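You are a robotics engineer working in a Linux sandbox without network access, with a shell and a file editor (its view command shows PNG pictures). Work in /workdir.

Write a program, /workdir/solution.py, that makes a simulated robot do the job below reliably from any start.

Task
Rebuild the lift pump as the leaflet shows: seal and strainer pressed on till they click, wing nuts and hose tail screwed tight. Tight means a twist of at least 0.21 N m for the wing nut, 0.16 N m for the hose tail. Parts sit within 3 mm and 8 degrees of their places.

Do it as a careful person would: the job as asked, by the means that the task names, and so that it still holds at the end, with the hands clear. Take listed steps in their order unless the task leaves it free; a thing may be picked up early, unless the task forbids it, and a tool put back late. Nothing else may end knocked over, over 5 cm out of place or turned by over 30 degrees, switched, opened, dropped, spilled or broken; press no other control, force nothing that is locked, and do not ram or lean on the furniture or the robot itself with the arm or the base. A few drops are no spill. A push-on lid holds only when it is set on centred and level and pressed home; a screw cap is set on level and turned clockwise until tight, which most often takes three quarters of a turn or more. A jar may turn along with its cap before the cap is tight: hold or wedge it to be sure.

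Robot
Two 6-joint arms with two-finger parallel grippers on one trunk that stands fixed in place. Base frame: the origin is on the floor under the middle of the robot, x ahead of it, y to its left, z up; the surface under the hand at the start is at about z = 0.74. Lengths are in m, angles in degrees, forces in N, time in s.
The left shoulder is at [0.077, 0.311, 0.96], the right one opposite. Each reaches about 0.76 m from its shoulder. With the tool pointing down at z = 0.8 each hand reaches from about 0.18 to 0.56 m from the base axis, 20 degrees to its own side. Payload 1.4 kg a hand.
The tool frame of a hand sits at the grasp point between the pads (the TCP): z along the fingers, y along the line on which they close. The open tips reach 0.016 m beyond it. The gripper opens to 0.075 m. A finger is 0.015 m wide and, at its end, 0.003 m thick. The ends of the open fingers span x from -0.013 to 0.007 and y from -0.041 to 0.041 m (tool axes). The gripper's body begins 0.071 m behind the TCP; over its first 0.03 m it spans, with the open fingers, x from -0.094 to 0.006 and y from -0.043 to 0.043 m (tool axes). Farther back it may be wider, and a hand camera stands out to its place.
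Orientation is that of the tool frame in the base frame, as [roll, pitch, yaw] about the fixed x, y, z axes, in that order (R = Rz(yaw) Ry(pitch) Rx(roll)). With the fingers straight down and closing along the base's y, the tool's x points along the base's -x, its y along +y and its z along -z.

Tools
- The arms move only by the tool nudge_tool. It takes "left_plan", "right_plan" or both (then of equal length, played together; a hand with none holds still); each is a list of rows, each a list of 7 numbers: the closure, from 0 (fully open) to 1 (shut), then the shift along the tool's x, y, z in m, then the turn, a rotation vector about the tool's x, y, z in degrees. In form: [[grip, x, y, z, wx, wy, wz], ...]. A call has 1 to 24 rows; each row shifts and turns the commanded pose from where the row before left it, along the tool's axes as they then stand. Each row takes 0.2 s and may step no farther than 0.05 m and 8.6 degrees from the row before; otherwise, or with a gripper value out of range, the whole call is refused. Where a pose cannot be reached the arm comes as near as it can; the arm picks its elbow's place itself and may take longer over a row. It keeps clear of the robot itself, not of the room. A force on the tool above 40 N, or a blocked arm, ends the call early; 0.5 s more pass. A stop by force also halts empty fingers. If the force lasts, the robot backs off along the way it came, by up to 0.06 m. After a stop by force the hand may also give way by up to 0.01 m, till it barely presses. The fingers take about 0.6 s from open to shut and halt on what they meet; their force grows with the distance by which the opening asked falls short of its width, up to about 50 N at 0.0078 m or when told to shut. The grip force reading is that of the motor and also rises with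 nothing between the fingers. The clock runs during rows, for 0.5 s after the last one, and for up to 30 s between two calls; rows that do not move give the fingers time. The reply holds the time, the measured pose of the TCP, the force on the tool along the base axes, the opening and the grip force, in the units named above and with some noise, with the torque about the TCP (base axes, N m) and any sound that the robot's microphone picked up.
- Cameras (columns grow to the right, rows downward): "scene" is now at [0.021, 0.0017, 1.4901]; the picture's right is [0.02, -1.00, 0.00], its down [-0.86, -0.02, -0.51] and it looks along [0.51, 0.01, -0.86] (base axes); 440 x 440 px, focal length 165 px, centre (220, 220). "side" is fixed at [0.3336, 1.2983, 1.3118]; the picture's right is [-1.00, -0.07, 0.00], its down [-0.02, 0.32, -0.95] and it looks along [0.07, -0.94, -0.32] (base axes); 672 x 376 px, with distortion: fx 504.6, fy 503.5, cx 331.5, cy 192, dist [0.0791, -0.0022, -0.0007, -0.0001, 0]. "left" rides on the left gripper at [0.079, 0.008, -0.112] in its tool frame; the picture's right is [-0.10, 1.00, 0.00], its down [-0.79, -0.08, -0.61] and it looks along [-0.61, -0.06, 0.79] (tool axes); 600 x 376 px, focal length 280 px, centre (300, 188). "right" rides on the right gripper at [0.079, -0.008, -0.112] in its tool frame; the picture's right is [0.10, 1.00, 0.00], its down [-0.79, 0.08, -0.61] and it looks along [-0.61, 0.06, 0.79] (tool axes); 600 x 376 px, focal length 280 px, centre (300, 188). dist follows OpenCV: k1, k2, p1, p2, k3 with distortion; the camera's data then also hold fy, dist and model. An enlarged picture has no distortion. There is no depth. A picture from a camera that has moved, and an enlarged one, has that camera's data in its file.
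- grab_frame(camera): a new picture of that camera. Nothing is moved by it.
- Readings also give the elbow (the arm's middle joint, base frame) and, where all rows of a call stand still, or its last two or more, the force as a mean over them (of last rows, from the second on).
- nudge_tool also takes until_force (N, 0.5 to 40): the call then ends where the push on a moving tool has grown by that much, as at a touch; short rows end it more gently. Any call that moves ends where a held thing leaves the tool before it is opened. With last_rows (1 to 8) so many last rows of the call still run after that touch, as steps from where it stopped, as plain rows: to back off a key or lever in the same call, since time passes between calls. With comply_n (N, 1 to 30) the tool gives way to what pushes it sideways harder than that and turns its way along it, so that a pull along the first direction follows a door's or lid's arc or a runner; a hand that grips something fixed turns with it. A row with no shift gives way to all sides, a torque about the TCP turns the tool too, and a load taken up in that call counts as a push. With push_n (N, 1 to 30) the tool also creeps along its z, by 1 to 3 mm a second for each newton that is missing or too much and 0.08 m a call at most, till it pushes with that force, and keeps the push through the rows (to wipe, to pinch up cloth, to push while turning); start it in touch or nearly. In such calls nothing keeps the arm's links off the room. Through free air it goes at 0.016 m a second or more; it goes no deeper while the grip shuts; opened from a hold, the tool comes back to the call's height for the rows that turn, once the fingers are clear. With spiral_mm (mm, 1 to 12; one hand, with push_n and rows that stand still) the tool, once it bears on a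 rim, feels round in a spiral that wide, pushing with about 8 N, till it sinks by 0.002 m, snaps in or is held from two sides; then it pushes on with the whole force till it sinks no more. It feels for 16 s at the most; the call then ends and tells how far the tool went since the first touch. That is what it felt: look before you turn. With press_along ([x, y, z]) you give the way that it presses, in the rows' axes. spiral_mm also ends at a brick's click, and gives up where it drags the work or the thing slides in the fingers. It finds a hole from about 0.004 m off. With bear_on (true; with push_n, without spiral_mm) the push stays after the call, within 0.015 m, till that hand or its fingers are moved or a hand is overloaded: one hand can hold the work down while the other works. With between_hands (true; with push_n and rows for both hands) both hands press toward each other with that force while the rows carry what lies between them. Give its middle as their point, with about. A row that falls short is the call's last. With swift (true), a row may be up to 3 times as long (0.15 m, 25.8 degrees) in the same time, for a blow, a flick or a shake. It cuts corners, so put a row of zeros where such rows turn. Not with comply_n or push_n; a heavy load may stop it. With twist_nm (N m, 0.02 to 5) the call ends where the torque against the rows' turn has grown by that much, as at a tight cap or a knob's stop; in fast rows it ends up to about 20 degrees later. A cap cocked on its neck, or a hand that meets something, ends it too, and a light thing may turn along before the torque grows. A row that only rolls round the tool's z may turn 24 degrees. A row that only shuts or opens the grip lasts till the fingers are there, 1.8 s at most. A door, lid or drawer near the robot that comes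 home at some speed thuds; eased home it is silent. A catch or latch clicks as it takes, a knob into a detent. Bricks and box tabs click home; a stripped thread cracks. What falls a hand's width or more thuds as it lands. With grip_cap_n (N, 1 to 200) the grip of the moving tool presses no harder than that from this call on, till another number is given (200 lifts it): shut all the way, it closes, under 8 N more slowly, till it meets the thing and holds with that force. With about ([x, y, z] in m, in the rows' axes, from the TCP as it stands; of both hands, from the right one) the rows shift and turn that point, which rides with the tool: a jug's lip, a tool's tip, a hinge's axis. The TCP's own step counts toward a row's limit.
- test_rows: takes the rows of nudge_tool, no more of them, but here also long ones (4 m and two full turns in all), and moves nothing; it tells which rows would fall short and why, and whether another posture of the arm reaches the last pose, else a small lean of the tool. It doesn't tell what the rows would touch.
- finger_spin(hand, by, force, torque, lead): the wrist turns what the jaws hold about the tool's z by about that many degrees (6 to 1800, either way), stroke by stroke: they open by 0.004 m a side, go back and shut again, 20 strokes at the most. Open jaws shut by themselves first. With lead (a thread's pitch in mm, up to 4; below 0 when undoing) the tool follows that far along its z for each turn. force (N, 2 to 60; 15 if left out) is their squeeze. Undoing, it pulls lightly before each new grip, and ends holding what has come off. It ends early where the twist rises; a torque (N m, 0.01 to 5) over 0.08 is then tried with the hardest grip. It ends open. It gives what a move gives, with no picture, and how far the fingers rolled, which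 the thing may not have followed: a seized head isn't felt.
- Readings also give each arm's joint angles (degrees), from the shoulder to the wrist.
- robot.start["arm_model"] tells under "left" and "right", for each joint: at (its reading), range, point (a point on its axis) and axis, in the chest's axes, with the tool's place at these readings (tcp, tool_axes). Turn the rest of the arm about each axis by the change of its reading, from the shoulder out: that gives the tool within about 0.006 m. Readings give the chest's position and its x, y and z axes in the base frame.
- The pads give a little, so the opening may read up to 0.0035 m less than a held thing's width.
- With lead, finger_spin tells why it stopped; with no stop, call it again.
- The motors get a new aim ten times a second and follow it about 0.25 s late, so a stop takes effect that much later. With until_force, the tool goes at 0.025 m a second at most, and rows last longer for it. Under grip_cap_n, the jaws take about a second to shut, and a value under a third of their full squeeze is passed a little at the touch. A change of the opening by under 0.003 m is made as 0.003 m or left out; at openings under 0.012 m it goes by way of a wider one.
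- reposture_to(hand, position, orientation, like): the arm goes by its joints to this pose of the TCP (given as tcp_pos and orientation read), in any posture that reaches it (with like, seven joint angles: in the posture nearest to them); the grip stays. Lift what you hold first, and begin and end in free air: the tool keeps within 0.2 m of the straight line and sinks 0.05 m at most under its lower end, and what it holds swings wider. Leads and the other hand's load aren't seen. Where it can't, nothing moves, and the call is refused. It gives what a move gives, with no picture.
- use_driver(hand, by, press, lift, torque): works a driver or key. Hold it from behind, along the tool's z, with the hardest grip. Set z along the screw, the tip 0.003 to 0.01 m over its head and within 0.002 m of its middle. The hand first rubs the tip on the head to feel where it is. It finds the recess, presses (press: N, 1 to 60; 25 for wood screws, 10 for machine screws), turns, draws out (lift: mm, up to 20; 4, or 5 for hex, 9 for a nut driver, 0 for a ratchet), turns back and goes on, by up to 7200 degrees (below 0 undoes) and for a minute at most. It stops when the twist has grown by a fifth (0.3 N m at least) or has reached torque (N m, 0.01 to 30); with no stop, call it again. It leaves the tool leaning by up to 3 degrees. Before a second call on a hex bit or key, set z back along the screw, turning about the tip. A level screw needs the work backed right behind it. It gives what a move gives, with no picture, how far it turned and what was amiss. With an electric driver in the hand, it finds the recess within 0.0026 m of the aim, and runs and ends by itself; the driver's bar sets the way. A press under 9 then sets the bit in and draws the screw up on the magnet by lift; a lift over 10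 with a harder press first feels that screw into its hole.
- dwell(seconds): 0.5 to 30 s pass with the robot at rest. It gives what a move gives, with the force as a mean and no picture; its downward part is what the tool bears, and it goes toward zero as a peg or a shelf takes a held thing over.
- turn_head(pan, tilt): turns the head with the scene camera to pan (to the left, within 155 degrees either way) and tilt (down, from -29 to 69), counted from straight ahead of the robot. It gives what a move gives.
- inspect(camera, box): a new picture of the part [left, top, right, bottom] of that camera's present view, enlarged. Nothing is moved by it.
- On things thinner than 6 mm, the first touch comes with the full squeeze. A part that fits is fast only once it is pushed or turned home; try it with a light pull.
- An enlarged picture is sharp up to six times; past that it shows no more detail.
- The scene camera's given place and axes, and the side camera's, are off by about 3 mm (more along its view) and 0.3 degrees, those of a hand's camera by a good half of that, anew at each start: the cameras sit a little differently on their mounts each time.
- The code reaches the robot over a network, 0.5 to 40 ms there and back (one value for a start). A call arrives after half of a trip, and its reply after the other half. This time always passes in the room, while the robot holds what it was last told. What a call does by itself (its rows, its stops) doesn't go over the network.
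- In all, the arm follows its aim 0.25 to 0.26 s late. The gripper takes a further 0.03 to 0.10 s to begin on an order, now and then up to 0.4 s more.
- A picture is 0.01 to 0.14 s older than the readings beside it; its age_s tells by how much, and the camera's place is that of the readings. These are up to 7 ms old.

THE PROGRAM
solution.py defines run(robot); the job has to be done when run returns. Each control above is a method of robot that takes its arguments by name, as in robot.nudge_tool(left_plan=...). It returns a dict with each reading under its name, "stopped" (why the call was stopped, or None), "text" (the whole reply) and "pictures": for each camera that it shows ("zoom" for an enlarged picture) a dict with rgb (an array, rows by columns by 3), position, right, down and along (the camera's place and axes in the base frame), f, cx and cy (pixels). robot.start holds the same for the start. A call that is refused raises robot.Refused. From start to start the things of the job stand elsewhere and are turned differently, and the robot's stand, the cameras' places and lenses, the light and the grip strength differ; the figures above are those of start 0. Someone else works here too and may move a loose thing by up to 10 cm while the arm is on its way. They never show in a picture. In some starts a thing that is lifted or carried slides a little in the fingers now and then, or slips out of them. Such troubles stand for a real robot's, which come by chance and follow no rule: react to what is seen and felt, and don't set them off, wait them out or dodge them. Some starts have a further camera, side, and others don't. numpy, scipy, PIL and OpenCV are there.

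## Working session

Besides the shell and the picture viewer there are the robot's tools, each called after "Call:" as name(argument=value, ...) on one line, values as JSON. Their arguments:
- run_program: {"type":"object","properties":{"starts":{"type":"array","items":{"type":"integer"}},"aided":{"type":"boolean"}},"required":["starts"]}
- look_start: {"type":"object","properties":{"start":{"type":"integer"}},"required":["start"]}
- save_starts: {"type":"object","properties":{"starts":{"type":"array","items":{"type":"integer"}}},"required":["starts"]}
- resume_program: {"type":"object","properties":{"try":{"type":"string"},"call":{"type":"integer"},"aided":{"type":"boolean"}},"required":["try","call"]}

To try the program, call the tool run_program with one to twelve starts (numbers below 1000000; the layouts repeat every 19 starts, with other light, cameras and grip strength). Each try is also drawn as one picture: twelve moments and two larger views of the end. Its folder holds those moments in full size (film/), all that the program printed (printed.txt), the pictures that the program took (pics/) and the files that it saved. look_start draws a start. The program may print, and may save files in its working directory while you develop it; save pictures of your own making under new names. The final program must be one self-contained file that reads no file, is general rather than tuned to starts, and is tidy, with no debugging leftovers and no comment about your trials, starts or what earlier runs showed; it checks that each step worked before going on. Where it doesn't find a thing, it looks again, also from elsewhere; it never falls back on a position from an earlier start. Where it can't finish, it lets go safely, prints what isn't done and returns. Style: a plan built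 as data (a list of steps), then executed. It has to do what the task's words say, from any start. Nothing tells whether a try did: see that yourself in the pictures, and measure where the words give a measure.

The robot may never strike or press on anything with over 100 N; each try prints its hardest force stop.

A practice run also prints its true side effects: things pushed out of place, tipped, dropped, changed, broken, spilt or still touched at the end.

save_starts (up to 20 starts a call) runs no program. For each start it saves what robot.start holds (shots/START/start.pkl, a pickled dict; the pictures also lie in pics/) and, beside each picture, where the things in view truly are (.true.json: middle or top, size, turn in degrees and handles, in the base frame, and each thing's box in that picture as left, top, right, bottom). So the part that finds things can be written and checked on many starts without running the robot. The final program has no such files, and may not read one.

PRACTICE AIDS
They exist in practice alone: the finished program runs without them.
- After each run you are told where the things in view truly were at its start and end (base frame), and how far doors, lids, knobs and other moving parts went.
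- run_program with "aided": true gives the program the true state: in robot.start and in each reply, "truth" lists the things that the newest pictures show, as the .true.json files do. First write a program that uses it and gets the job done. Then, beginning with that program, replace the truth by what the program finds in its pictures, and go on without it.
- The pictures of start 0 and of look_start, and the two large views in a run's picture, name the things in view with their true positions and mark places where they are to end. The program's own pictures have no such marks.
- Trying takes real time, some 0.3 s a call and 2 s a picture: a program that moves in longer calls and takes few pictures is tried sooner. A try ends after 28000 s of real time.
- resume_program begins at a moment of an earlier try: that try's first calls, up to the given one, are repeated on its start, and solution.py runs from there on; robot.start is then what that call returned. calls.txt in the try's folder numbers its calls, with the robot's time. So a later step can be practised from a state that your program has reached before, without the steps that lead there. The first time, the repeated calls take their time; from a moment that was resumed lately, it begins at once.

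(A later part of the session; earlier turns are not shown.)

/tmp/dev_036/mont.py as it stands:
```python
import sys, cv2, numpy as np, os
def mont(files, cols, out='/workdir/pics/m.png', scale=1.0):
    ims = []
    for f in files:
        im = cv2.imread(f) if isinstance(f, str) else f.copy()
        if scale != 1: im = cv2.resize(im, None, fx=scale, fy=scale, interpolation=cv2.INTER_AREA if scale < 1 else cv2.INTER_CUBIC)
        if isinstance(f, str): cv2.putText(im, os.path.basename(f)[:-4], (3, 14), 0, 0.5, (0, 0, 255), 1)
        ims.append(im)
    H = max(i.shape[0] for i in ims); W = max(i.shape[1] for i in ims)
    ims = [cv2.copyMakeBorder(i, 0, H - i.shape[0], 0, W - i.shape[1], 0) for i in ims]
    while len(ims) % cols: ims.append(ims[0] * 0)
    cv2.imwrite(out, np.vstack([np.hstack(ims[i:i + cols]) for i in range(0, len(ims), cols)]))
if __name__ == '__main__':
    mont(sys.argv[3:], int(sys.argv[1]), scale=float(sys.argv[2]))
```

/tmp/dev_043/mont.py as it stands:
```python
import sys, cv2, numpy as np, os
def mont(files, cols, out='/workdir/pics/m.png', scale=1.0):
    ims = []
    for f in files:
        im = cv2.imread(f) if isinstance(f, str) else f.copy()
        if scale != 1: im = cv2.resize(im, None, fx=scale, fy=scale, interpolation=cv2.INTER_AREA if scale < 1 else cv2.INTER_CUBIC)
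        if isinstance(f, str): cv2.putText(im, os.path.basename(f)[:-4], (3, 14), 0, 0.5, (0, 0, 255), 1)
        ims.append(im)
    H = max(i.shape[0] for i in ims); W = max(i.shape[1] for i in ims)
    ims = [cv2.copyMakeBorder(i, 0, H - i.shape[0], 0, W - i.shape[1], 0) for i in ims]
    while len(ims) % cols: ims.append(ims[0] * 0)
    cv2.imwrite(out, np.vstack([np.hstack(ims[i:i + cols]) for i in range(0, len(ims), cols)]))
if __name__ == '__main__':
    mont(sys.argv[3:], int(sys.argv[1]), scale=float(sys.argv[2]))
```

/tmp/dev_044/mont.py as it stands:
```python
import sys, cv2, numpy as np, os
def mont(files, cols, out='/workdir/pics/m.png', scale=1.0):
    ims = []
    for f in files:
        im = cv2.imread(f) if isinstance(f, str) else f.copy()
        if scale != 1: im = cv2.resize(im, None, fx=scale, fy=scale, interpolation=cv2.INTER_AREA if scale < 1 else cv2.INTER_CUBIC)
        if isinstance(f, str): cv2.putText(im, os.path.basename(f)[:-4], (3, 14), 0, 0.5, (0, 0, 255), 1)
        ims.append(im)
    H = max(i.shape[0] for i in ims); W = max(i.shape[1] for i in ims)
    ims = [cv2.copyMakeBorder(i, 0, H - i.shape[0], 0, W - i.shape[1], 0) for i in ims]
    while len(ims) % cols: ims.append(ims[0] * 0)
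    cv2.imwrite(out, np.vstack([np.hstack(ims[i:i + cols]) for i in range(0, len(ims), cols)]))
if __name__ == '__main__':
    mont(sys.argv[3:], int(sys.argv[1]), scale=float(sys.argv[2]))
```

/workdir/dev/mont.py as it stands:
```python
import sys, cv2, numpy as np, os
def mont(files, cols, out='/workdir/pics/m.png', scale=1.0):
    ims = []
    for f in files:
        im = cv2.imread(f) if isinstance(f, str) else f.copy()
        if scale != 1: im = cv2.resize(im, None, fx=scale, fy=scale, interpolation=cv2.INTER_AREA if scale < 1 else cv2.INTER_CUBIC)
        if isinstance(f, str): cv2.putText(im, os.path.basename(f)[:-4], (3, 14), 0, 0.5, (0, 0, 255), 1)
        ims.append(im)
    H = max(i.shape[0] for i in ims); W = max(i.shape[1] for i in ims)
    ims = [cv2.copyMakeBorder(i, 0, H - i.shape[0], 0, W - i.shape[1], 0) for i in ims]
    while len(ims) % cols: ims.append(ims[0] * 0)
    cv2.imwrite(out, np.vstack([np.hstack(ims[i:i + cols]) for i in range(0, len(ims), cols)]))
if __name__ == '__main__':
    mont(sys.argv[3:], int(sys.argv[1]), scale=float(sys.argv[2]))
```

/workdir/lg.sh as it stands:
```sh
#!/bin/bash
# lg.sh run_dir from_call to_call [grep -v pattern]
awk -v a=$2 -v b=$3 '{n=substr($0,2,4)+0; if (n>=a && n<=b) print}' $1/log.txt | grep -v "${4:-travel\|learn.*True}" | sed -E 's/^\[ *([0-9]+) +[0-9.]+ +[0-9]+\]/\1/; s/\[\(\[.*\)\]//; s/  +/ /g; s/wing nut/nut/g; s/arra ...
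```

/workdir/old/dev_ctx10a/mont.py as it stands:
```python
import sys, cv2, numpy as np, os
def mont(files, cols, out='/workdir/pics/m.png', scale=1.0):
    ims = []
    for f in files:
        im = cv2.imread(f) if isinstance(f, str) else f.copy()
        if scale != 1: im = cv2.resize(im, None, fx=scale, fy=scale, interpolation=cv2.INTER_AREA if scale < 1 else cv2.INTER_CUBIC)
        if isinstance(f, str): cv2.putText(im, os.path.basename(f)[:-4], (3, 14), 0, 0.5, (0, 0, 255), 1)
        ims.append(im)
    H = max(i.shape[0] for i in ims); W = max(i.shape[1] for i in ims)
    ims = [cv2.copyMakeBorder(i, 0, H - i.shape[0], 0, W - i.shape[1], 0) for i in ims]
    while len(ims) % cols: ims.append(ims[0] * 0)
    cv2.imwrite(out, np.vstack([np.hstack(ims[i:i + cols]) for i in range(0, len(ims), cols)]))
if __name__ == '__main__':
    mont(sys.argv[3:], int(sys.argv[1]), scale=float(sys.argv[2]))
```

```bash
cd /workdir && grep "STEP\|!!" runs/044_start111/log.txt | grep -v "torque grew" | cut -c1-170 | tail -40; ls runs/044_start111 | grep -v "^o\|^ck" ; ls runs/044_start111 | grep "^ck" | tr '\n' ' '; ls runs/044_start111 | grep "^o.*pkl" | tail -40 | tr '\n' ' '; cat dev/harness.py | head -150
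```

```text
[  39   65.1  380]  STEP 0 seal again 0
[  93  150.6  588]  STEP 1 impeller again 0
[ 125  188.5  671]  STEP 2 gasket again 0
[ 153  219.9  740]  STEP 3 cover again 0
[ 186  256.4  808]  STEP 4 wing nut again 0
[ 203  289.4  866]        !! run Stopped stopped in row 4 (left hand): the held thing left the tool; the commanded pose is now the measured one 
[ 207  295.6  871]  STEP 4 wing nut again 1
[ 228  333.4  965]       !! run Stopped stopped in row 2 (right hand): the force on the tool passed its limit at 40 N (the readings are from after the stop); the commande
[ 240  355.4 1022]  STEP 4 wing nut again 2
[ 255  376.8 1071]       !! run Stopped stopped in row 3 (right hand): the held thing left the tool; the commanded pose is now the measured one 
[ 259  382.6 1078]  STEP 4 wing nut again 3
[ 286  438.6 1195]       !! run Stopped stopped in row 3 (right hand): the held thing left the tool; the commanded pose is now the measured one 
[ 290  444.2 1200]  STEP 4 wing nut again 4
[ 318  506.4 1302]       !! run Stopped stopped in row 4 (left hand): the held thing left the tool; the commanded pose is now the measured one 
[ 323  515.6 1310]  STEP 4 wing nut again 5
[ 526  857.6 2386]  STEP 5 wing nut again 0
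[ 544  905.5 2480]       !! run Stopped the arm fell short 
[ 549  911.6 2485]  STEP 5 wing nut again 1
[ 633 1081.1 2826]       !! run Stopped stopped in row 2 (left hand): the held thing left the tool; the commanded pose is now the measured one 
[ 645 1097.5 2868]  STEP 5 wing nut again 2
[ 772 1291.5 3429]  STEP 6 wing nut again 0
[ 798 1340.8 3492]       !! run Stopped the arm fell short 
[ 800 1342.5 3494]  !! recover Refused it found no way there; nothing moved Traceback (most recent call last):
[ 804 1349.4 3498]  STEP 6 wing nut again 1
[ 827 1396.1 3563]       !! run Stopped the arm fell short 
[ 832 1404.5 3568]  STEP 6 wing nut again 2
[ 863 1465.5 3642]   !! take Trouble the fingers missed the wing nut 
[ 867 1472.6 3647]  STEP 6 wing nut again 3
[ 871 1477.4 3656]  !! carry_out Trouble the wing nut cannot be got at 
[ 874 1485.5 3661]  STEP 6 wing nut again 4
[ 877 1491.5 3669]  !! carry_out Trouble the wing nut cannot be got at 
[ 880 1500.0 3675]  STEP 6 wing nut again 5
[ 883 1506.8 3682]  !! carry_out Trouble the wing nut cannot be got at 
[ 886 1514.8 3688]  STEP 6 wing nut again 6
[ 903 1556.9 3739]       !! run Stopped the arm fell short 
calls.txt
film
film.png
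log.txt
pics
printed.txt
solution.py
ck_0_0.pkl ck_1_0.pkl ck_2_0.pkl ck_3_0.pkl ck_4_0.pkl ck_4_1.pkl ck_4_2.pkl ck_4_3.pkl ck_4_4.pkl ck_4_5.pkl ck_5_0.pkl ck_5_1.pkl ck_5_2.pkl ck_6_0.pkl ck_6_1.pkl ck_6_2.pkl ck_6_3.pkl ck_6_4.pkl ck_6_5.pkl ck_6_6.pkl o119_heldwingnut.pkl o120_heldwingnut.pkl o121_seat.pkl o122_seat.pkl o123_seat.pkl o124_seat.pkl o125_seat.pkl o126_seat.pkl o127_seat.pkl o128_seat.pkl o129_seat.pkl o130_seat.pkl o131_seat.pkl o132_seat.pkl o133_seat.pkl o134_seat.pkl o135_seat.pkl o136_seat.pkl o137_sightwingnut.pkl o138_survey.pkl o139_sightwingnut.pkl o140_sightwingnut.pkl o141_sightwingnut.pkl o142_sightwingnut.pkl o143_survey.pkl o144_sightwingnut.pkl o145_sightwingnut.pkl o146_sightwingnut.pkl o147_survey.pkl o148_sightwingnut.pkl o149_sightwingnut.pkl o150_sightwingnut.pkl o151_learn.pkl o152_sightwingnut.pkl o153_sightwingnut.pkl o154_sightwingnut.pkl o155_sightwingnut.pkl o156_sightwingnut.pkl o157_survey.pkl o158_sightwingnut.pkl 

# ======================= development harness (not part of the final program)
import pickle, io, time as _time, sys as _sys, traceback as _tb, base64, zlib
np.set_printoptions(precision=2, suppress=True, linewidth=200)
_LOG = open('log.txt', 'w'); _T0 = _time.time(); _N = [0]; _NOW = [0.0]; _CALLS = [0]; _LAST = {}; _DEPTH = [0]
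def log(*a):
    print('[%4d %6.1f %4.0f]' % (_CALLS[0], _NOW[0], _time.time() - _T0), ' ' * _DEPTH[0], *a, file=_LOG); _LOG.flush()
def tl(T): return 'p %s yaw %.0f tilt %.0f side %.0f' % (T[:3, 3].round(1), bearing(np.cross(T[:3, 1], EZ)), tool_tilt(T), np.degrees(np.arcsin(T[2, 1])))
def th(t): return '%s mid %s tilt %.0f yaw %.0f' % (t.part.name, t.middle.round(1), angle_between(t.T[:3, 2], EZ), bearing(t.T[:3, 0]))
def overlay(name, p, items, others=(), extra=None):
    im = np.clip(p.smooth, 0, 255).astype(np.uint8)[:, :, ::-1].copy()
    for k, (shape, T) in enumerate(items):
        P, n = p.outline(shape, T, others, spacing=6)
        for u in p.project(apply(T, P)):
            cv2.circle(im, tuple(np.round(u * 16).astype(int)), 9, [(255, 0, 255), (0, 255, 0), (255, 255, 0), (0, 0, 255)][k % 4], -1, cv2.LINE_AA, 4)
    _N[0] += 1; fn = 'o%03d_%s' % (_N[0], name.replace(' ', '')); cv2.imwrite(fn + '.jpg', im)
    shot = dict(f=p.shot['f'], cx=p.shot['cx'], cy=p.shot['cy'], jpg=cv2.imencode('.jpg', np.clip(p.shot['rgb'], 0, 255).astype(np.uint8)[:, :, ::-1], [1, 96, cv2.IMWRITE_JPEG_SAMPLING_FACTOR, cv2.IMWRITE_JPEG_SAMPLING_FACTOR_444])[1])
    open(fn + '.pkl', 'wb').write(dumps(dict(shot=shot, at=p.at, wood=p.wood, T=[T for _, T in items], extra=extra)))
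    return fn
_pi = Picture.__init__
def _pinit(self, shot, at, wood=None):
    _pi(self, shot, at, wood); self.shot = shot
Picture.__init__ = _pinit
class Spy:
    def __init__(self, robot): self._r = robot; self.start = robot.start; self.Refused = robot.Refused; self.truth = robot.start.get('truth')
    def __getattr__(self, name):
        f = getattr(self._r, name)
        def call(**k):
            r = f(**k); _CALLS[0] += 1; _NOW[0] = r.get('time_s', _NOW[0]); self.last = r
            if r.get('truth'): self.truth = r['truth']
            odd = [l for l in r['text'].split('\n') if not l.startswith(('stops so far', 'time_s', 'left_', 'right_', 'chest', 'head', 'left joints', 'right joints'))]
            if name not in ('grab_frame', 'inspect') and odd or r['stopped'] or r.get('heard'):
                log('   <%s %s> %s' % (name, {a: b for a, b in k.items() if 'plan' not in a and a not in ('position', 'orientation')}, ' | '.join(odd)[:300]))
            return r
        return call
def true_of(robot, part):
    return [((np.array(t['centre']) * 1000).round(0).tolist(), t['yaw'], t['tilt']) for t in robot.truth or [] if NAMES.get(t['name']) is part]
def _keep(name):
    f = globals()[name]
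    def g(*a, **k):
        _LAST[name] = r = f(*a, **k); _LAST.setdefault('all' + name, []).append(r); del _LAST['all' + name][:-4]; return r
    globals()[name] = g
for _n in ('fit', 'identify', 'trace', 'overview'): _keep(_n)
def _wrap(cls, name, before=None, after=None):
    f = getattr(cls, name)
    def g(self, *a, **k):
        ctx = before(self, *a, **k) if before else None
        _DEPTH[0] += 1
        try: r = f(self, *a, **k)
        except Exception as e:
            _DEPTH[0] -= 1
            if not getattr(e, 'logged', 0): e.logged = 1; log('!!', name, type(e).__name__, e, '' if isinstance(e, Trouble) else _tb.format_exc())
            raise
        _DEPTH[0] -= 1
        if after: after(self, r, ctx, *a, **k)
        return r
    setattr(cls, name, g)
_wrap(Arm, 'look', None, lambda s, r, c, *a, **k: _LAST.update(pic=r))
_wrap(Arm, 'learn', lambda s, *a, **k: s.tool(), lambda s, r, c, pics, shape, T, place, others=(), **k: log('learn', s.hand, r, '%.2f n%d' % (_LAST['fit'].share, _LAST['fit'].count), gap(c, s.tool()), 'q3 %.0f' % s.q[2], overlay('learn', pics[-1].but(at=place(s.error)), [(shape, T)], others) if not r or norm(gap(c, s.tool())[:3]) > 2.5 else ''))
_wrap(Arm, 'settle', lambda s, *a, **k: _CALLS[0], lambda s, r, c, T, *a, **k: log('settle', gap(T, s.tool()), 'tries', _CALLS[0] - c))
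_wrap(Arm, 'grip', None, lambda s, r, c, o, *a, **k: log('grip', s.hand, '%.1f -> %.1f' % (o, s.opening)) if o < 13 else None)
_wrap(Crew, 'travel', lambda s, arm, T: log('travel', arm.hand, tl(T)))
def _surveyed(s, r, c):
    log('SURVEY board', s.bench.board[:3, 3], '%.1f' % bearing(s.bench.board[:3, 0]), 'leaflet', s.bench.leaflet[:2, 3].round(), '%.0f' % bearing(s.bench.leaflet[:3, 0]), overlay('survey', _LAST['overview'], [(t.part.shape, t.T) for t in s.bench.loose]))
    for t in s.bench.loose: log('    ', th(t))
    log('    runners-up', [(t.part.name, t.middle.round()) for t in s.runners_up])
_wrap(Crew, 'survey', None, _surveyed)
def _sighted(s, r, c, arm, thing, reach, anyhow=False):
    log('sight', r, th(thing), 'moved', gap(c, thing.T), [('%.2f/%.2f/%.2f' % (x.share, x.overlap, x.score)) for x in _LAST['allidentify'][-1 - anyhow:]], true_of(s.robot, thing.part) if anyhow else '',
        overlay('sight' + thing.part.name, _LAST['pic'], [(thing.part.shape, thing.T)], s.occluders(arm), dict(bench=s.bench, part=thing.part, T=c, tool=arm.tool(), opening=arm.opening) if anyhow or not r else None))
_wrap(Crew, 'sight', lambda s, arm, thing, *a, **k: thing.T, _sighted)
def _held(s, r, c, arm, *a, **k):
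    h = arm.held
    log('held', r, h.part.name, '%.2f' % _LAST['trace'].share, gap(c, h.T), 'open %.1f' % arm.opening, 'world', th(Thing(h.part, arm.tool() @ h.T)), true_of(s.robot, h.part) if a else '', overlay('held' + h.part.name, _LAST['pic'].but(at=arm.mount()), [(h.part.shape, h.T)], [(hand_shape(arm.opening), np.eye(4))], dict(before=c, opening=arm.opening, grasp=h.grasp)))
_wrap(Crew, 'sight_held', lambda s, arm, *a, **k: arm.held.T, _held)
_wrap(Crew, 'locate', lambda s, part: log('LOCATE', part.name))
_choose = next_move
def next_move(*a, **k):
    t = _time.time(); m = _choose(*a, **k)
    log('choose', m and (m.arm.hand, tl(m.start), 'w %.0f/%.0f' % (m.grasp.width, m.opening), m.grasp.spot, 'direct' if m.direct else 'detour', 'rough' * (m.grasp not in m.grasp.part.grasps), 'c%.0f %.1fs' % (m.cost, _time.time() - t))); return m
_wrap(Job, 'take', lambda s, thing, move: log('TAKE', th(thing)))
_wrap(Job, 'set_down', lambda s, arm: log('SET DOWN'), lambda s, r, c, arm: log('set down', th(s.bench.loose[0])))
_perches = perches
def perches(bench, picture, part, top, others):
    r = _perches(bench, picture, part, top, others)
    log('PERCHES', [('%.2f' % x.share, th(Thing(part, x.T))) for x in r[:3]], overlay('perch', picture, [(part.shape, x.T) for x in r[:1]], others, dict(bench=bench, part=part, top=top, tool=others[0][1])))
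    return r
_wrap(Job, 'check_under', lambda s, arm, step: log('CHECK') if step.over else None)
_wrap(Job, 'start_thread', lambda *a: _LAST.update(pull=1), lambda *a: _LAST.update(pull=0))
_wrap(Arm, 'run', None, lambda s, r, c, *a, **k: log('   thread z %.1f' % (s.tool() @ s.held.T)[2, 3], 'F', s.robot.last[s.hand + '_wrist_force']) if _LAST.get('pull') and s.held else None)
_wrap(Job, 'put_on', lambda s, arm, step: log('PUT ON'))
_wrap(Job, 'feel_in', lambda s, *a: _CALLS[0], lambda s, r, c, arm, T: log('feel_in', r, gap(T, arm.tool())[:3], 'calls', _CALLS[0] - c, 'F', s.robot.last[arm.hand + '_wrist_force']))
_wrap(Job, 'start_thread', None, lambda s, r, c, arm, step, T: log('started', r, tl(T), '->', tl(arm.tool()), 'z %.1f' % ((arm.tool() @ arm.held.T)[2, 3] - BOARD_TOP)))
_wrap(Job, 'find_on_seat', None, lambda s, r, c, arm, step: log('on seat', step.part.name, bool(r), '%.2f' % _LAST['trace'].share, gap(s.seat(step), _LAST['trace'].T), tl(arm.tool())[-26:], [t for t in true_of(s.robot, step.part) if norm(np.array(t[0]) - s.seat(step)[:3, 3]) < 30], overlay('seat', _LAST['pic'], [(step.part.shape, _LAST['trace'].T)], s.occluders(arm) + [(PUMP, s.bench.board)])))
_wrap(Job, 'press', lambda s, step, thing, most: (log('PRESS', most), _LAST.update(press=1)), lambda s, r, c, *a: (log('pressed', r.heard), _LAST.update(press=0)))
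_wrap(Job, 'bear_down', lambda s, *a: _LAST.update(press=1), lambda s, r, c, *a: _LAST.update(press=0))
_wrap(Arm, 'run', None, lambda s, r, c, *a, **k: log('   try', (s.aim - s.q).round(2), 'trim', s.trim.round(2)) if _LAST.get('settling') else None)
_wrap(Arm, 'settle', lambda s, *a, **k: _LAST.update(settling=1), lambda s, *a, **k: _LAST.update(settling=0))
_wrap(Job, 'screw', lambda s, step, thing: log('SCREW'))
_wrap(Job, 'tighten', lambda s, *a: _LAST.update(tight=1), lambda s, r, c, *a: (_LAST.update(tight=0), log('tighten', r)))
_wrap(Arm, 'run', None, lambda s, r, c, *a, **k: log('   lag %.2f twist %.2f open %.1f wring %.2f' % ((s.aim - s.q)[5], s.twist, s.opening, s.wringing())) if _LAST.get('tight') else None)
_wrap(Arm, 'run', None, lambda s, r, c, path, pace=1, *a, **k: log('   F', s.robot.last[s.hand + '_wrist_force'], s.tool()[:3, 3]) if _LAST.get('press') and pace == 0.4 else None)
_wrap(Job, 'recover', lambda s: (_LAST.update(tight=0, press=0, settling=0, pull=0), log('RECOVER')))
_AG = [None, 0]
def _step(s, step):
    _AG[:] = step, (_AG[1] + 1 if _AG[0] is step else 0); again = _AG[1]
    log('STEP', 10 - len(s.todo), step.part.name, 'again', again); checkpoint(s, '%d_%d' % (10 - len(s.todo), again))
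_wrap(Job, 'carry_out', _step)
class _P(pickle.Pickler):
    def persistent_id(self, o):
        if isinstance(o, Spy): return ('robot',)
        if isinstance(o, Part): return ('part', PARTS.index(o))
        if isinstance(o, Step): return ('step', [x is o for x in PLAN].index(True))
        if isinstance(o, type) and globals().get(o.__name__) is o and o.__module__ == Job.__module__: return ('class', o.__name__)
        if isinstance(o, np.ndarray) and o.ndim == 3 and o.size > 3e5: return ('zeros', o.shape)
def dumps(o):
    b = io.BytesIO(); _P(b).dump(o); return b.getvalue()
def checkpoint(job, name):
    open('ck_%s.pkl' % name, 'wb').write(dumps(dict(calls=_CALLS[0], job=job)))
def dev_run(robot, main, seconds):
    dog = watchdog(seconds); robot = Spy(robot)
    try:
        if BLOB:
            st = loads(zlib.decompress(base64.b64decode(BLOB)), robot); _CALLS[0] = st['calls']; job = st['job']
            job.get_ready = lambda again: None
        else: job = Job(robot)
        main(job)
    except Exception: log(_tb.format_exc()); print(_tb.format_exc()[-600:])
    log('END'); dog.cancel()
```

```bash
cd /workdir && W=210 ./lg.sh runs/044_start111 772 910 "nudge_tool\|reposture" | head -110; python3 dev/mont.py 3 0.5 runs/044_start111/o138_survey.jpg runs/044_start111/o139_sightwingnut.jpg runs/044_start111/o144_sightwingnut.jpg runs/044_start111/o149_sightwingnut.jpg runs/044_start111/o153_sightwingnut.jpg runs/044_start111/o156_sightwingnut.jpg
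```

```text
772 on seat nut True 0.44 [-0.12 0.02 0.88 0.84 0.42 42.76] .9] yaw -54 tilt 15 side 0 [] o136
772 STEP 6 nut again 0
772 LOCATE nut
773 travel left p [226.9 163.2 833.1] yaw -23 tilt -20 side 0
775 learn left True 0.63 n146 [-0.39 0.33 0.09 0.05 0.02 -0.05] q3 121 
776 sight False nut mid [190.5 179. 746.4] tilt 116 yaw -108 moved [0. 0. 0. 0. 0. 0.] ['0.40/0.37/0.42', '0.01/0.00/-0.18'] [] o137
784 SURVEY board [354.26 15.98 754. ] -0.2 leaflet [547. 1.] -5 o138
784 strainer mid [520.8 -34.4 751. ] tilt 180 yaw -1
784 hose tail mid [472.6 327. 757.8] tilt 1 yaw -2
784 poppet mid [314.6 361.7 759. ] tilt 0 yaw -5
784 nut mid [190.5 172.3 746.4] tilt 116 yaw -108
784 runners-up [('strainer', ([233., 75., 770.])), ('hose tail', ([269., 250., 781.])), ('hose tail', ([266., 187., 779.])), ('nut', ([191., 315., 746.])), ('nut', ([190., 91., 746.]))]
784 travel left p [214.2 177.4 838.4] yaw 16 tilt -10 side 0
787 learn left True 0.60 n417 [ 0.48 0.13 -0.11 0.04 -0.04 0.06] q3 138 
788 sight False nut mid [190.5 172.3 746.4] tilt 116 yaw -108 moved [0. 0. 0. 0. 0. 0.] ['0.02/0.43/0.47', '0.14/0.41/0.48'] [] o139
788 travel left p [226.5 333.1 833.3] yaw 27 tilt -20 side 0
790 learn left True 0.71 n78 [-0.02 0.11 0.05 0. -0.01 -0.01] q3 132 
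791 sight False nut mid [190.8 315.5 746.3] tilt 117 yaw -77 moved [0. 0. 0. 0. 0. 0.] ['0.14/0.41/0.48', '0.01/0.00/-0.18'] [] o140
791 travel left p [214.6 92.5 838.6] yaw 2 tilt -10 side 0
794 learn left True 0.62 n332 [ 0.17 -0.04 0.04 -0.01 -0.02 0.01] q3 123 
795 sight True nut mid [173.8 97.2 747.2] tilt 96 yaw -91 moved [-14.97 4.5 -2.45 -7.12 19.99 -10.82] ['0.04/0.45/0.50', '0.35/0.40/0.65'] [] o141
795 choose ('right', 'p [176.7 97.2 757.9] yaw -0 tilt -20 side 0', 'w 29/45', ([ 3, 0, 13]), 'detour', 'rough', 'c52 1.7s')
796 travel right p [176.7 97.2 802.9] yaw -0 tilt -20 side 0
798 !! run Stopped the arm fell short 
798 RECOVER
800 !! recover Refused it found no way there; nothing moved Traceback (most recent call last):
800 RECOVER
804 STEP 6 nut again 1
804 LOCATE nut
804 travel left p [213.2 99.1 867.9] yaw -0 tilt -20 side 0
807 learn left True 0.77 n312 [ 0.36 0.03 0.12 -0.02 -0.04 0.03] q3 115 
808 sight False nut mid [173.8 97.2 747.2] tilt 96 yaw -91 moved [0. 0. 0. 0. 0. 0.] ['0.08/0.41/0.20', '0.28/0.23/0.21'] [] o142
816 SURVEY board [354.26 15.98 754. ] -0.2 leaflet [547. 0.] -5 o143
816 strainer mid [520.9 -34.4 751. ] tilt 180 yaw -2
816 hose tail mid [472.5 327. 757.8] tilt 1 yaw -0
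816 poppet mid [314.5 361.8 759. ] tilt 0 yaw -5
816 nut mid [190.5 166.2 746.4] tilt 116 yaw -108
816 runners-up [('strainer', ([234., 102., 770.])), ('hose tail', ([274., 255., 771.])), ('nut', ([190., 102., 746.])), ('nut', ([191., 315., 746.]))]
816 travel left p [192.9 181.3 907. ] yaw -86 tilt -0 side 0
819 learn left True 0.60 n322 [-0.86 0.47 -0.61 0.05 0.01 0.06] q3 134 
820 sight False nut mid [190.5 166.2 746.4] tilt 116 yaw -108 moved [0. 0. 0. 0. 0. 0.] ['0.23/0.47/0.38', '0.01/0.00/-0.18'] [] o144
820 travel left p [214.1 94.8 838.6] yaw -16 tilt -10 side 0
823 learn left True 0.63 n371 [ 0.43 -0.15 0.57 -0.08 -0.05 0.03] q3 120 
824 sight True nut mid [173. 135.2 749.5] tilt 96 yaw -90 moved [-15.9 35.95 -0.01 3.6 19.88 17.97] ['0.04/0.32/0.37', '0.30/0.39/0.58'] [] o145
824 choose ('right', 'p [177.9 135.2 759.9] yaw -0 tilt -24 side 0', 'w 29/45', ([ 3, 0, 13]), 'detour', '', 'c53 1.6s')
825 travel right p [177.9 135.2 804.9] yaw -0 tilt -24 side 0
827 !! run Stopped the arm fell short 
827 RECOVER
832 STEP 6 nut again 2
832 LOCATE nut
832 travel right p [180.4 92.7 903.5] yaw 95 tilt 10 side 0
834 learn right True 0.62 n135 [-0.34 0.21 0.04 0.03 -0.02 0. ] q3 79 
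835 sight False nut mid [173. 135.2 749.5] tilt 96 yaw -90 moved [0. 0. 0. 0. 0. 0.] ['0.30/0.39/0.58', '0.02/0.00/-0.21'] [] o146
843 SURVEY board [354.26 15.98 754. ] -0.2 leaflet [547. 1.] -5 o147
843 strainer mid [521. -34.4 751. ] tilt 180 yaw -2
843 hose tail mid [472.6 326.9 757.8] tilt 1 yaw -5
843 poppet mid [314.5 361.8 759. ] tilt 0 yaw -5
843 nut mid [189.2 325.6 747. ] tilt 112 yaw -87
843 runners-up [('strainer', ([233., 71., 770.])), ('nut', ([190., 170., 746.])), ('nut', ([190., 75., 746.]))]
843 travel left p [223.9 307.3 833.3] yaw -29 tilt -20 side 0
845 learn left True 0.57 n71 [-0.32 0.06 -0.11 0.01 0.02 0.02] q3 136 
846 sight False nut mid [189.2 325.6 747. ] tilt 112 yaw -87 moved [0. 0. 0. 0. 0. 0.] ['0.21/0.45/0.36', '0.01/0.00/-0.23'] [] o148
846 travel left p [187.2 158.8 907.4] yaw -125 tilt -10 side 0
848 learn left True 0.67 n226 [-0.48 0.29 -0.18 0.03 0.07 0.05] q3 132 
849 sight False nut mid [190.5 170.4 746.4] tilt 116 yaw -108 moved [0. 0. 0. 0. 0. 0.] ['0.01/0.00/-0.23', '0.01/0.00/-0.18'] [] o149
849 travel left p [214.9 74.1 838.6] yaw 0 tilt -10 side 0
852 learn left True 0.61 n355 [ 0.05 -0.41 0.19 -0.06 -0.02 -0.01] q3 120 
853 sight True nut mid [178.8 78.9 749.1] tilt 99 yaw -93 moved [-10.08 6.84 0.01 -11.38 19.18 12.54] ['0.05/0.37/0.39', '0.31/0.41/0.60'] [] o150
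853 choose ('right', 'p [180.8 78.6 758.8] yaw 0 tilt -11 side 2', 'w 29/45', ([ 3, 0, 11]), 'detour', '', 'c58 2.0s')
854 travel right p [180.8 78.6 803.8] yaw 0 tilt -11 side 2
857 learn right False 0.16 n121 [ 0. 0. 0. 0. -0. 0.] q3 88 o151
857 choose ('right', 'p [180.8 78.6 758.8] yaw 0 tilt -11 side 2', 'w 29/45', ([ 3, 0, 11]), 'detour', '', 'c58 2.0s')
857 TAKE nut mid [178.8 78.9 749.1] tilt 99 yaw -93
860 sight False nut mid [178.8 78.9 749.1] tilt 99 yaw -93 moved [0. 0. 0. 0. 0. 0.] ['0.00/0.00/-1.00'] o152
863 grip right 0.0 -> 0.0
863 !! take Trouble the fingers missed the nut 
863 RECOVER
867 STEP 6 nut again 3
867 LOCATE nut
867 travel left p [179.6 94.2 908.8] yaw -82 tilt -0 side 0
870 learn left True 0.59 n639 [-0.6 0.63 -0.67 0.08 0.04 0.06] q3 119 
871 sight True nut mid [161.7 44. 747.3] tilt 88 yaw -90 moved [-16.94 -34.85 -3.54 -1.76 10.54 0.16] ['0.06/0.19/-0.03', '0.49/0.52/0.55'] [] o153
871 choose None
871 !! carry_out Trouble the nut cannot be got at 
871 RECOVER
874 STEP 6 nut again 4
874 LOCATE nut
874 travel left p [174.9 55.8 907. ] yaw -128 tilt -0 side 0
876 learn left True 0.73 n211 [-0.57 0.45 -0.14 0.06 0.08 0.01] q3 117 
877 sight True nut mid [150.7 79.6 749.3] tilt 76 yaw -86 moved [-11.26 35.51 -0.02 -0.19 12.47 -0.1 ] ['0.43/0.28/0.32', '0.43/0.35/0.39'] [] o154
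877 choose None
877 !! carry_out Trouble the nut cannot be got at 
877 RECOVER
880 STEP 6 nut again 5
880 LOCATE nut
880 travel left p [189. 100.6 903.3] yaw -147 tilt 10 side 0
882 learn left True 0.77 n80 [-0.46 -0.3 0.52 -0.08 0.02 -0.02] q3 129 
883 sight True nut mid [139.7 77.8 751.3] tilt 64 yaw -83 moved [-11.7 -1.83 0.07 0.62 12.1 -0.24] ['0.43/0.35/0.39', '0.41/0.10/0.13'] [] o155
883 choose None
883 !! carry_out Trouble the nut cannot be got at 
883 RECOVER
886 STEP 6 nut again 6
886 LOCATE nut
887 travel right p [205.6 54.4 895.1] yaw 158 tilt 20 side 0
889 learn right True 0.88 n69 [ 0.16 0.16 0.1 0.04 -0. -0.01] q3 89 
890 sight False nut mid [139.7 77.8 751.3] tilt 64 yaw -83 moved [0. 0. 0. 0. 0. 0.] ['0.41/0.10/0.13', '0.26/0.00/-0.09'] [] o156
898 SURVEY board [354.26 15.98 754. ] -0.2 leaflet [547. 0.] -5 o157
898 strainer mid [520.9 -34.4 751. ] tilt 180 yaw -5
898 hose tail mid [472.6 326.9 757.8] tilt 1 yaw -5
898 poppet mid [314.5 361.7 759. ] tilt 0 yaw -5
```

View /workdir/pics/m.png

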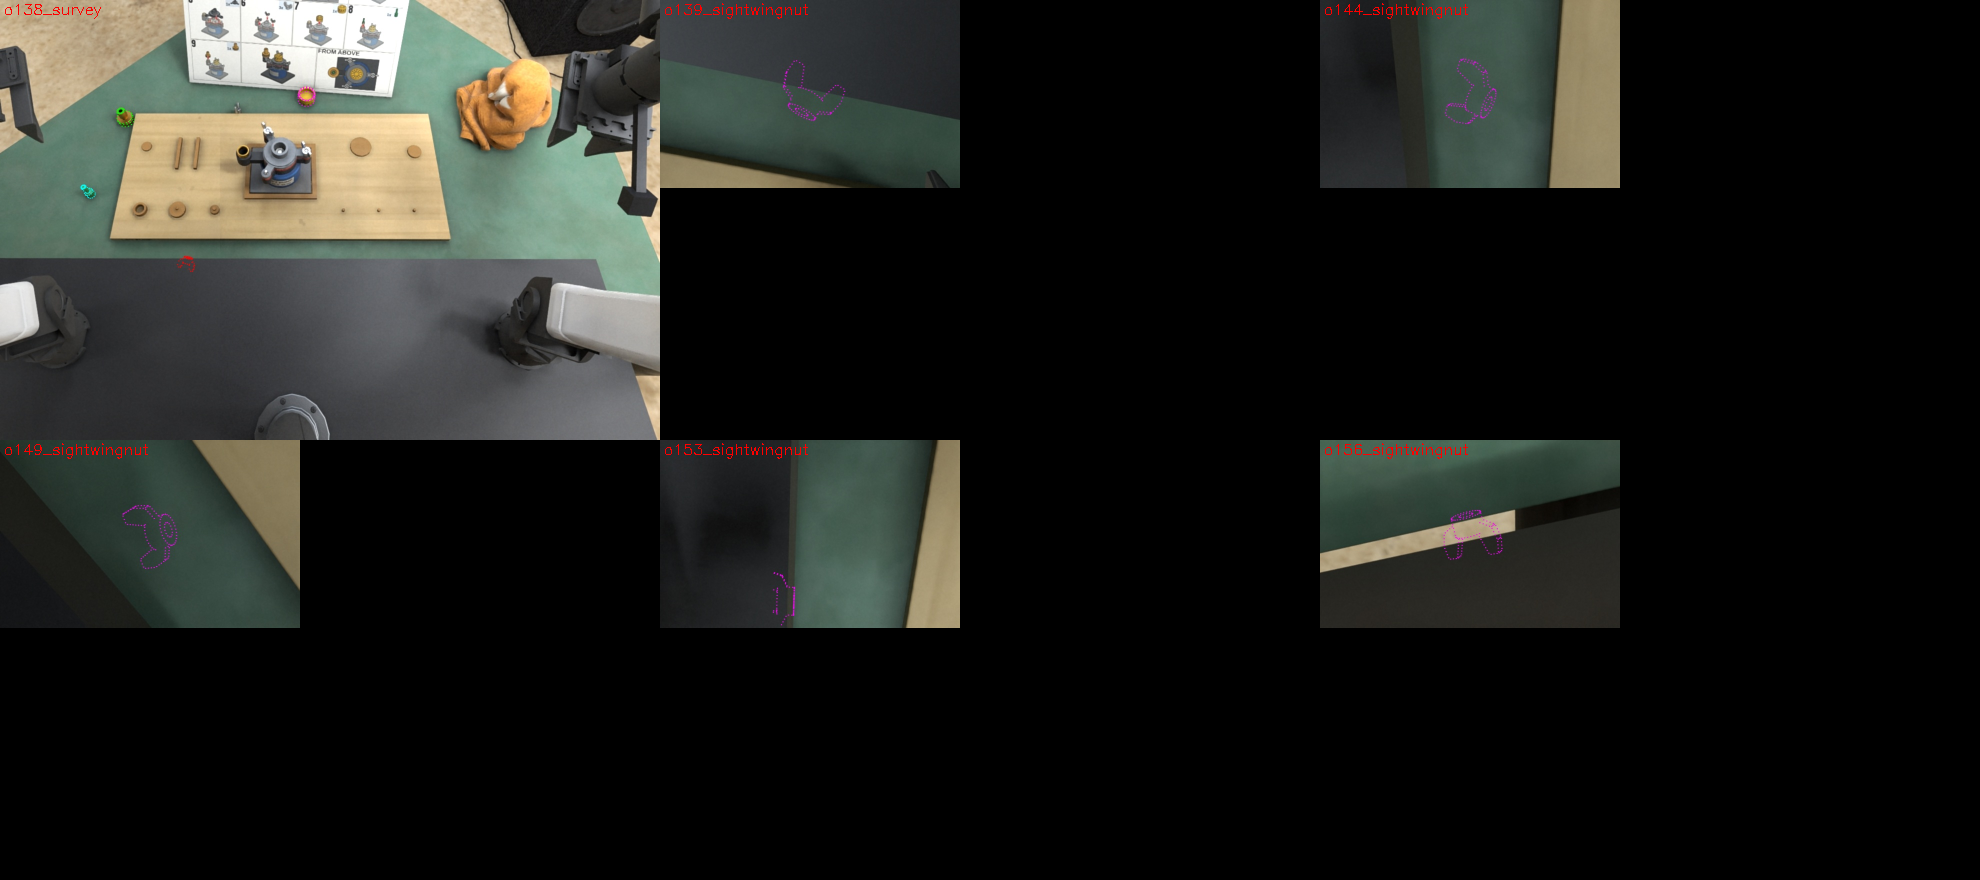

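```bash
cd /workdir && cat dev/vis.py; cat dev/off.py; cat t74.py | head -40
```

```text
# ---------------------------------------------------------------- pictures and model fitting

class Picture:
    """An image with its pinhole model; at is the camera's pose, and wood the colour that the board has in it."""

    def __init__(self, shot, at, wood=None):
        self.f, self.c, self.at, self.wood = shot['f'], np.array([shot['cx'], shot['cy']]) - 0.5, at, wood
        self.smooth = cv2.GaussianBlur(shot['rgb'].astype(np.float32), (0, 0), 0.8)

    @property
    def size(self):
        return np.array(self.smooth.shape[1::-1])

    def but(self, **changes):
        twin = copy.copy(self)
        vars(twin).update(changes)
        return twin

    def shrunk(self, k):
        w, h = self.size // k
        small = cv2.resize(self.smooth[:h * k, :w * k], (w, h), interpolation=cv2.INTER_AREA)
        return self.but(f=self.f / k, c=(self.c + 0.5) / k - 0.5, smooth=small)

    def cut(self, point, radius):
        """The part of it that shows a ball."""
        middle, half = np.clip(self.project(point), 0, self.size), 1.2 * radius * self.scale(point) + 12
        low, high = np.maximum(middle - half, 0).astype(int), (middle + half).astype(int)
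        return self.but(c=self.c - low, smooth=self.smooth[low[1]:high[1], low[0]:high[0]])

    def scale(self, point):
        return self.f / max(self.local(point)[2], 50)

    def local(self, X):
        return (X - self.at[:3, 3]) @ self.at[:3, :3]

    def project(self, X):
        X = self.local(X)
        return self.f * X[..., :2] / np.maximum(X[..., 2:], 1.0) + self.c

    def ray(self, uv):
        return (uv - self.c) / self.f @ self.at[:3, :2].T + self.at[:3, 2]

    def on_level(self, uv, z):
        """The points at the height z that the pixels uv show."""
        ray = self.ray(uv)
        return self.at[:3, 3] + ray * (z - self.at[2, 3]) / np.minimum(ray[..., 2:], -0.05)

    def contains(self, X, margin=3):
        uv = self.project(X)
        return (self.local(X)[..., 2] > 30) & np.all((uv > margin) & (uv < self.size - 1 - margin), -1)

    def sample(self, uv):
        uv = uv.astype(np.float32)
        return cv2.remap(self.smooth, uv[..., 0], uv[..., 1], cv2.INTER_LINEAR, borderMode=cv2.BORDER_REPLICATE)

    def tint(self, rgb):
        """Red and blue against green, counted from the wood's."""
        level = np.log((rgb + 4) / (self.wood + 4))
        return level[..., ::2] - level[..., 1:2]

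    def hidden(self, X, others):
        hidden = np.zeros(len(X), bool)
        for shape, T in others:
            hidden |= shape.hides(X, self.at[:3, 3], T)
        return hidden

    def silhouette(self, part, T):
        """Pixels of a grid over a part, and which of them it covers."""
        middle = apply(T, part.middle)
        steps = np.linspace(-1.25, 1.25, 27) * part.radius * self.scale(middle)
        uv = self.project(middle) + grid(steps, steps).reshape(-1, 2)
        return uv, self.hidden(self.at[:3, 3] + 2000 * self.ray(uv), [(part.shape, T)])

    def outline(self, shape, T, others=(), spacing=7):
        """The shape's visible edge points (own frame) and their normals in the image."""
        eye = (inv(T) @ self.at)[:3, 3]
        P, D = shape.visible_edges(eye, max(0.4, spacing * norm(eye) / self.f), lambda P: self.contains(apply(T, P)))
        free = ~self.hidden(apply(T, P), others)
        P, D = P[free], D[free]
        t = unit(self.project(apply(T, P + 0.01 * D)) - self.project(apply(T, P)))
        return P, t[:, ::-1] * [-1, 1]

    def edges_near(self, uv, n, reach):
        """Offsets along the normals n, and strengths, of the three best edges within reach."""
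        s = np.arange(-reach - 2, reach + 3)
        line = uv[:, None] + s[:, None] * n[:, None]
        side = 1.5 * (n[:, ::-1] * [-1, 1])[:, None]
        colour = (self.sample(line) + self.sample(line + side) + self.sample(line - side)) / 3
        slope = norm(colour[:, 2:] - colour[:, :-2]) / 2
        a, b, c = slope[:, :-2], slope[:, 1:-1], slope[:, 2:]
        peak = np.where((b > a) & (b >= c), b, 0)
        offset = s[2:-2] + 0.5 * (a - c) / np.minimum(a - 2 * b + c, -1e-6)
        best = np.argsort(-peak * np.exp(-0.5 * (s[2:-2] / reach) ** 2), 1)[:, :3]
        level = np.take_along_axis(norm(colour[:, 2:-2]), best, 1)
        return np.take_along_axis(offset, best, 1), np.take_along_axis(peak, best, 1) / (1.5 + 0.012 * level)

    def responses(self):
        """Edge response across eight directions."""
        gy, gx = np.gradient(np.log(cv2.GaussianBlur(self.smooth, (0, 0), 0.7) + 25), axis=(0, 1))
        xx, xy, yy = (gx * gx).sum(2), (gx * gy).sum(2), (gy * gy).sum(2)
        maps = []
        for a in np.arange(8) * np.pi / 8:
            across = xx * np.cos(a) ** 2 + 2 * xy * np.cos(a) * np.sin(a) + yy * np.sin(a) ** 2
            m = np.maximum(across / (xx + yy + 1e-9) - 0.4, 0) ** 2 / 0.36 * np.tanh(np.sqrt(xx + yy) / 0.07)
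            maps.append(cv2.GaussianBlur(m, (0, 0), 0.8))
        maps = np.array(maps)
        return maps - maps.mean(0)


def search(picture, shape, guesses, reach, others=(), paint=None, covered=None):
    """Slide each guessed pose over the picture by up to reach pixels; (score, pose, guess), best first.

    The score counts edges and, if given, the values of the image paint at the pixels covered(pose).
    """
    r = int(reach) + 1
    maps = [*picture.responses(), np.zeros(picture.size[::-1]) if paint is None else paint]
    windows = np.lib.stride_tricks.sliding_window_view(np.pad(maps, ((0, 0), (r, r), (r, r))), (2 * r + 1,) * 2, (1, 2))

    def total(layer, uv):
        u, v = np.clip(np.round(uv), 0, picture.size - 1).astype(int).T
        return windows[layer, v, u].sum(0)

    found = []
    for T in guesses:
        P, n = picture.outline(shape, T, others, spacing=3)
        if len(P) < 8:
            continue
        direction = np.round(np.arctan2(n[:, 1], n[:, 0]) / (np.pi / 8)).astype(int) % 8
        score = total(direction, picture.project(apply(T, P))) / (len(P) + 10)
        if paint is not None:
            score += total(8, covered(T))
        v, u = np.unravel_index(score.argmax(), score.shape)
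        centre = picture.project(apply(T, P.mean(0)))
        a, b = picture.ray(centre), picture.ray(centre + (u - r, v - r))
        found.append((score[v, u], turned(T, picture.at[:3, 3], rotvec(rot_onto(a, b))), T))
    return sorted(found, key=lambda x: -x[0])


class Fit:
    """Result of fit(): the pose, what the pictures tell about it, and how well they agree."""

    def __init__(self, T, info=np.zeros((6, 6)), share=0.0, count=0):
        self.T, self.info, self.share, self.count = T, info, share, count
        self.worth = share * count / (count + 20)


def fit(pictures, shape, T, mean, cov, others=(), reaches=(12, 8, 5, 3, 3)):
    """Pose of shape from its edges in the pictures, from T on, under a Gaussian prior."""
    prior = np.linalg.inv(cov)
    info, share, count = np.zeros((6, 6)), 0.0, 0
    for reach in reaches:
        seen = []
        for picture in pictures:
            P, n = picture.outline(shape, T, others)
            if len(P):
                uv = picture.project(apply(T, P))
                offset, strength = picture.edges_near(uv, n, reach)
                seen.append((picture, P, n, (uv * n).sum(1)[:, None] + offset, strength))
        count = sum(len(s[1]) for s in seen)
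        if count < 12:
            return Fit(mean)
        for width in np.array([0.6, 0.45, 0.33, 0.25]) * reach:
            info, pull, agree = np.zeros((6, 6)), np.zeros(6), 0.0
            for picture, P, n, target, strength in seen:
                X = apply(T, P)
                miss = target - (picture.project(X) * n).sum(1)[:, None]
                weight = np.tanh(strength / 2) ** 2 / (1 + (miss / width) ** 2) ** 2
                best = weight.argmax(1)[:, None]
                miss, weight = np.take_along_axis(miss, best, 1)[:, 0], np.take_along_axis(weight, best, 1)[:, 0]
                C = picture.local(X)
                g = (picture.f / C[:, 2:] * np.c_[n, -(n * C[:, :2]).sum(1) / C[:, 2]]) @ picture.at[:3, :3].T
                J = np.c_[g, np.radians(np.cross(X - T[:3, 3], g))]
                trust = 1 / (1.0 + len(P) / 100)
                info += trust * (J.T * weight) @ J
                pull += trust * (J.T * weight) @ miss
                agree += weight.sum()
            T = moved(T, np.linalg.solve(info + prior, pull + prior @ gap(T, mean)))
            share = agree / count
    return Fit(T, info, share, count)


def spread(shift, turn, R=np.eye(3)):
    """Covariance of a pose from standard deviations along and about the axes R."""
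    cov = np.zeros((6, 6))
    cov[:3, :3] = R @ np.diag(np.square(np.ones(3) * shift)) @ R.T
    cov[3:, 3:] = R @ np.diag(np.square(np.ones(3) * turn)) @ R.T
    return cov
# offline helpers
import pickle, sys, json, glob, time, os
sys.path.insert(0, '/workdir/dev')
for _f in ('geo', 'vis', 'kin', 'models', 'arm', 'plan', 'find', 'job', 'truth'):
    if os.path.exists(f'/workdir/dev/{_f}.py'): exec(compile(open(f'/workdir/dev/{_f}.py').read(), f'/workdir/dev/{_f}.py', 'exec'))
from mont import mont
np.set_printoptions(precision=2, suppress=True, linewidth=170)
def draw(p, items, scale=1, others=(), spacing=5):
    im = cv2.resize(np.clip(p.smooth, 0, 255).astype(np.uint8)[:, :, ::-1], None, fx=scale, fy=scale, interpolation=cv2.INTER_CUBIC)
    for k, (shape, T) in enumerate(items):
        P, n = p.outline(shape, T, others, spacing=spacing)
        for u in (p.project(apply(T, P)) + 0.5) * scale - 0.5:
            cv2.circle(im, tuple(np.round(u * 16).astype(int)), 10, [(255, 0, 255), (0, 255, 0), (255, 255, 0), (0, 0, 255)][k % 4], -1, cv2.LINE_AA, 4)
    return im
def all_edges(shape, eye, step):
    return np.vstack([s.edges(eye, step)[0] for s in shape.solids])
def fit_params(make, par, groups, free, sigma=1.0, rounds=(6, 4, 3, 2, 2), verbose=True):
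    """groups: list of dict(pics, T, others, mean, cov). Joint GN on poses and shape parameters."""
    from scipy.spatial import cKDTree
    par = dict(par); p0 = dict(par); m = len(free)
    for reach in rounds:
        shape = make(**par)
        pert = [make(**{**par, k: par[k] + 1e-4}) for k in free]
        H = np.eye(m) / sigma ** 2; g = np.array([p0[k] - par[k] for k in free]) / sigma ** 2
        back = []; ag = 0; n_all = 0
        for G in groups:
            T = G['T']; A = np.zeros((6 + m, 6 + m)); b = np.zeros(6 + m)
            for p in G['pics']:
                P, n = p.outline(shape, T, G.get('others', ()), spacing=4)
                if len(P) < 5: continue
                eye = (inv(T) @ p.at)[:3, 3]; step = max(0.4, 4 * norm(eye) / p.f)
                E0 = all_edges(shape, eye, step); idx = cKDTree(E0).query(P)[1]
                X = apply(T, P); uv = p.project(X); C = p.local(X)
                off, st = p.edges_near(uv, n, reach + 1)
                w = np.tanh(st / 2) ** 2 / (1 + (off / (0.45 * reach)) ** 2) ** 2
                bi = w.argmax(1)[:, None]; miss = np.take_along_axis(off, bi, 1)[:, 0]; w = np.take_along_axis(w, bi, 1)[:, 0]
                gg = (p.f / C[:, 2:] * np.c_[n, -(n * C[:, :2]).sum(1) / C[:, 2]]) @ p.at[:3, :3].T
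                Js = []
                for s in pert:
                    E1 = all_edges(s, eye, step)
                    d = (E1[idx] - P) if len(E1) == len(E0) else E1[cKDTree(E1).query(P)[1]] - P
                    d[norm(d) > 0.01] = 0
                    Js.append(((d @ T[:3, :3].T) * gg).sum(1) / 1e-4)
                J = np.c_[gg, np.radians(np.cross(X - T[:3, 3], gg)), np.array(Js).T]
                A += (J.T * w) @ J; b += (J.T * w) @ miss; ag += w.sum(); n_all += len(w)
            pr = np.linalg.inv(G['cov']) if 'cov' in G else np.eye(6) * 0.01
            A[:6, :6] += pr
            if 'mean' in G: b[:6] += pr @ gap(T, G['mean'])
            Ai = np.linalg.inv(A[:6, :6])
            H += A[6:, 6:] - A[6:, :6] @ Ai @ A[:6, 6:]; g += b[6:] - A[6:, :6] @ Ai @ b[:6]
            back.append((G, Ai, A[:6, 6:], b[:6]))
        d = np.linalg.solve(H, g)
        for k, x in zip(free, d): par[k] += x
        for G, Ai, B, b in back: G['T'] = moved(G['T'], Ai @ (b - B @ d))
    if verbose:
        sd = np.sqrt(np.diag(np.linalg.inv(H)))
        print('share %.3f' % (ag / n_all), ', '.join(f'{k}={par[k]:.2f}' + (f'(±{s:.2f})' if s > 0.1 else '') for k, s in zip(free, sd)))
    return par

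def load_pic(fn):
    d = loads(open(fn, 'rb').read()); d['shot']['rgb'] = cv2.imdecode(d['shot']['jpg'], 1)[:, :, ::-1].copy()
    return Picture(d['shot'], d['at'], d['wood']), d
def sheet(ims, cols, w, h, fn='/workdir/pics/m.png'):
    ims = [cv2.resize(i, (w, h), interpolation=cv2.INTER_AREA) for i in ims]
    ims += [np.zeros_like(ims[0])] * (-len(ims) % cols)
    cv2.imwrite(fn, np.vstack([np.hstack(ims[i:i + cols]) for i in range(0, len(ims), cols)]))
def label(im, text, s=0.9):
    im = np.ascontiguousarray(im); cv2.putText(im, text, (5, 28), cv2.FONT_HERSHEY_SIMPLEX, s, (0, 0, 255), 2); return im

def upright(T): return pose(T[:3, 3], rot_onto(T[:3, 2], EZ) @ T[:3, :3])
import re,glob,numpy as np,collections
S=collections.defaultdict(list)
for d in sorted(glob.glob('runs/0[34]*_start*')):
    try: L=open(d+'/log.txt').read().split('\n')
    except: continue
    for i,l in enumerate(L):
        m=re.search(r'on seat (.*?) True ([\d.]+) \[([^\]]*)\]',l)
        if m and i+1<len(L) and ('STEP' in L[i+1] or 'RECOVER' in L[i+1]): S[m[1]].append([float(m[2]),float(m[3].split()[2])])
        m=re.search(r'held (True|False) (.*?) ([\d.]+) \[',l)
        if m: S['held '+m[2]].append([float(m[3]),0])
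for k,v in S.items():
    v=np.array(v); print(k,len(v),'share',np.percentile(v[:,0],[0,2,10,50]).round(2),'z',np.percentile(v[:,1],[0,5,50,95,100]).round(1) if 'held' not in k else '')
```

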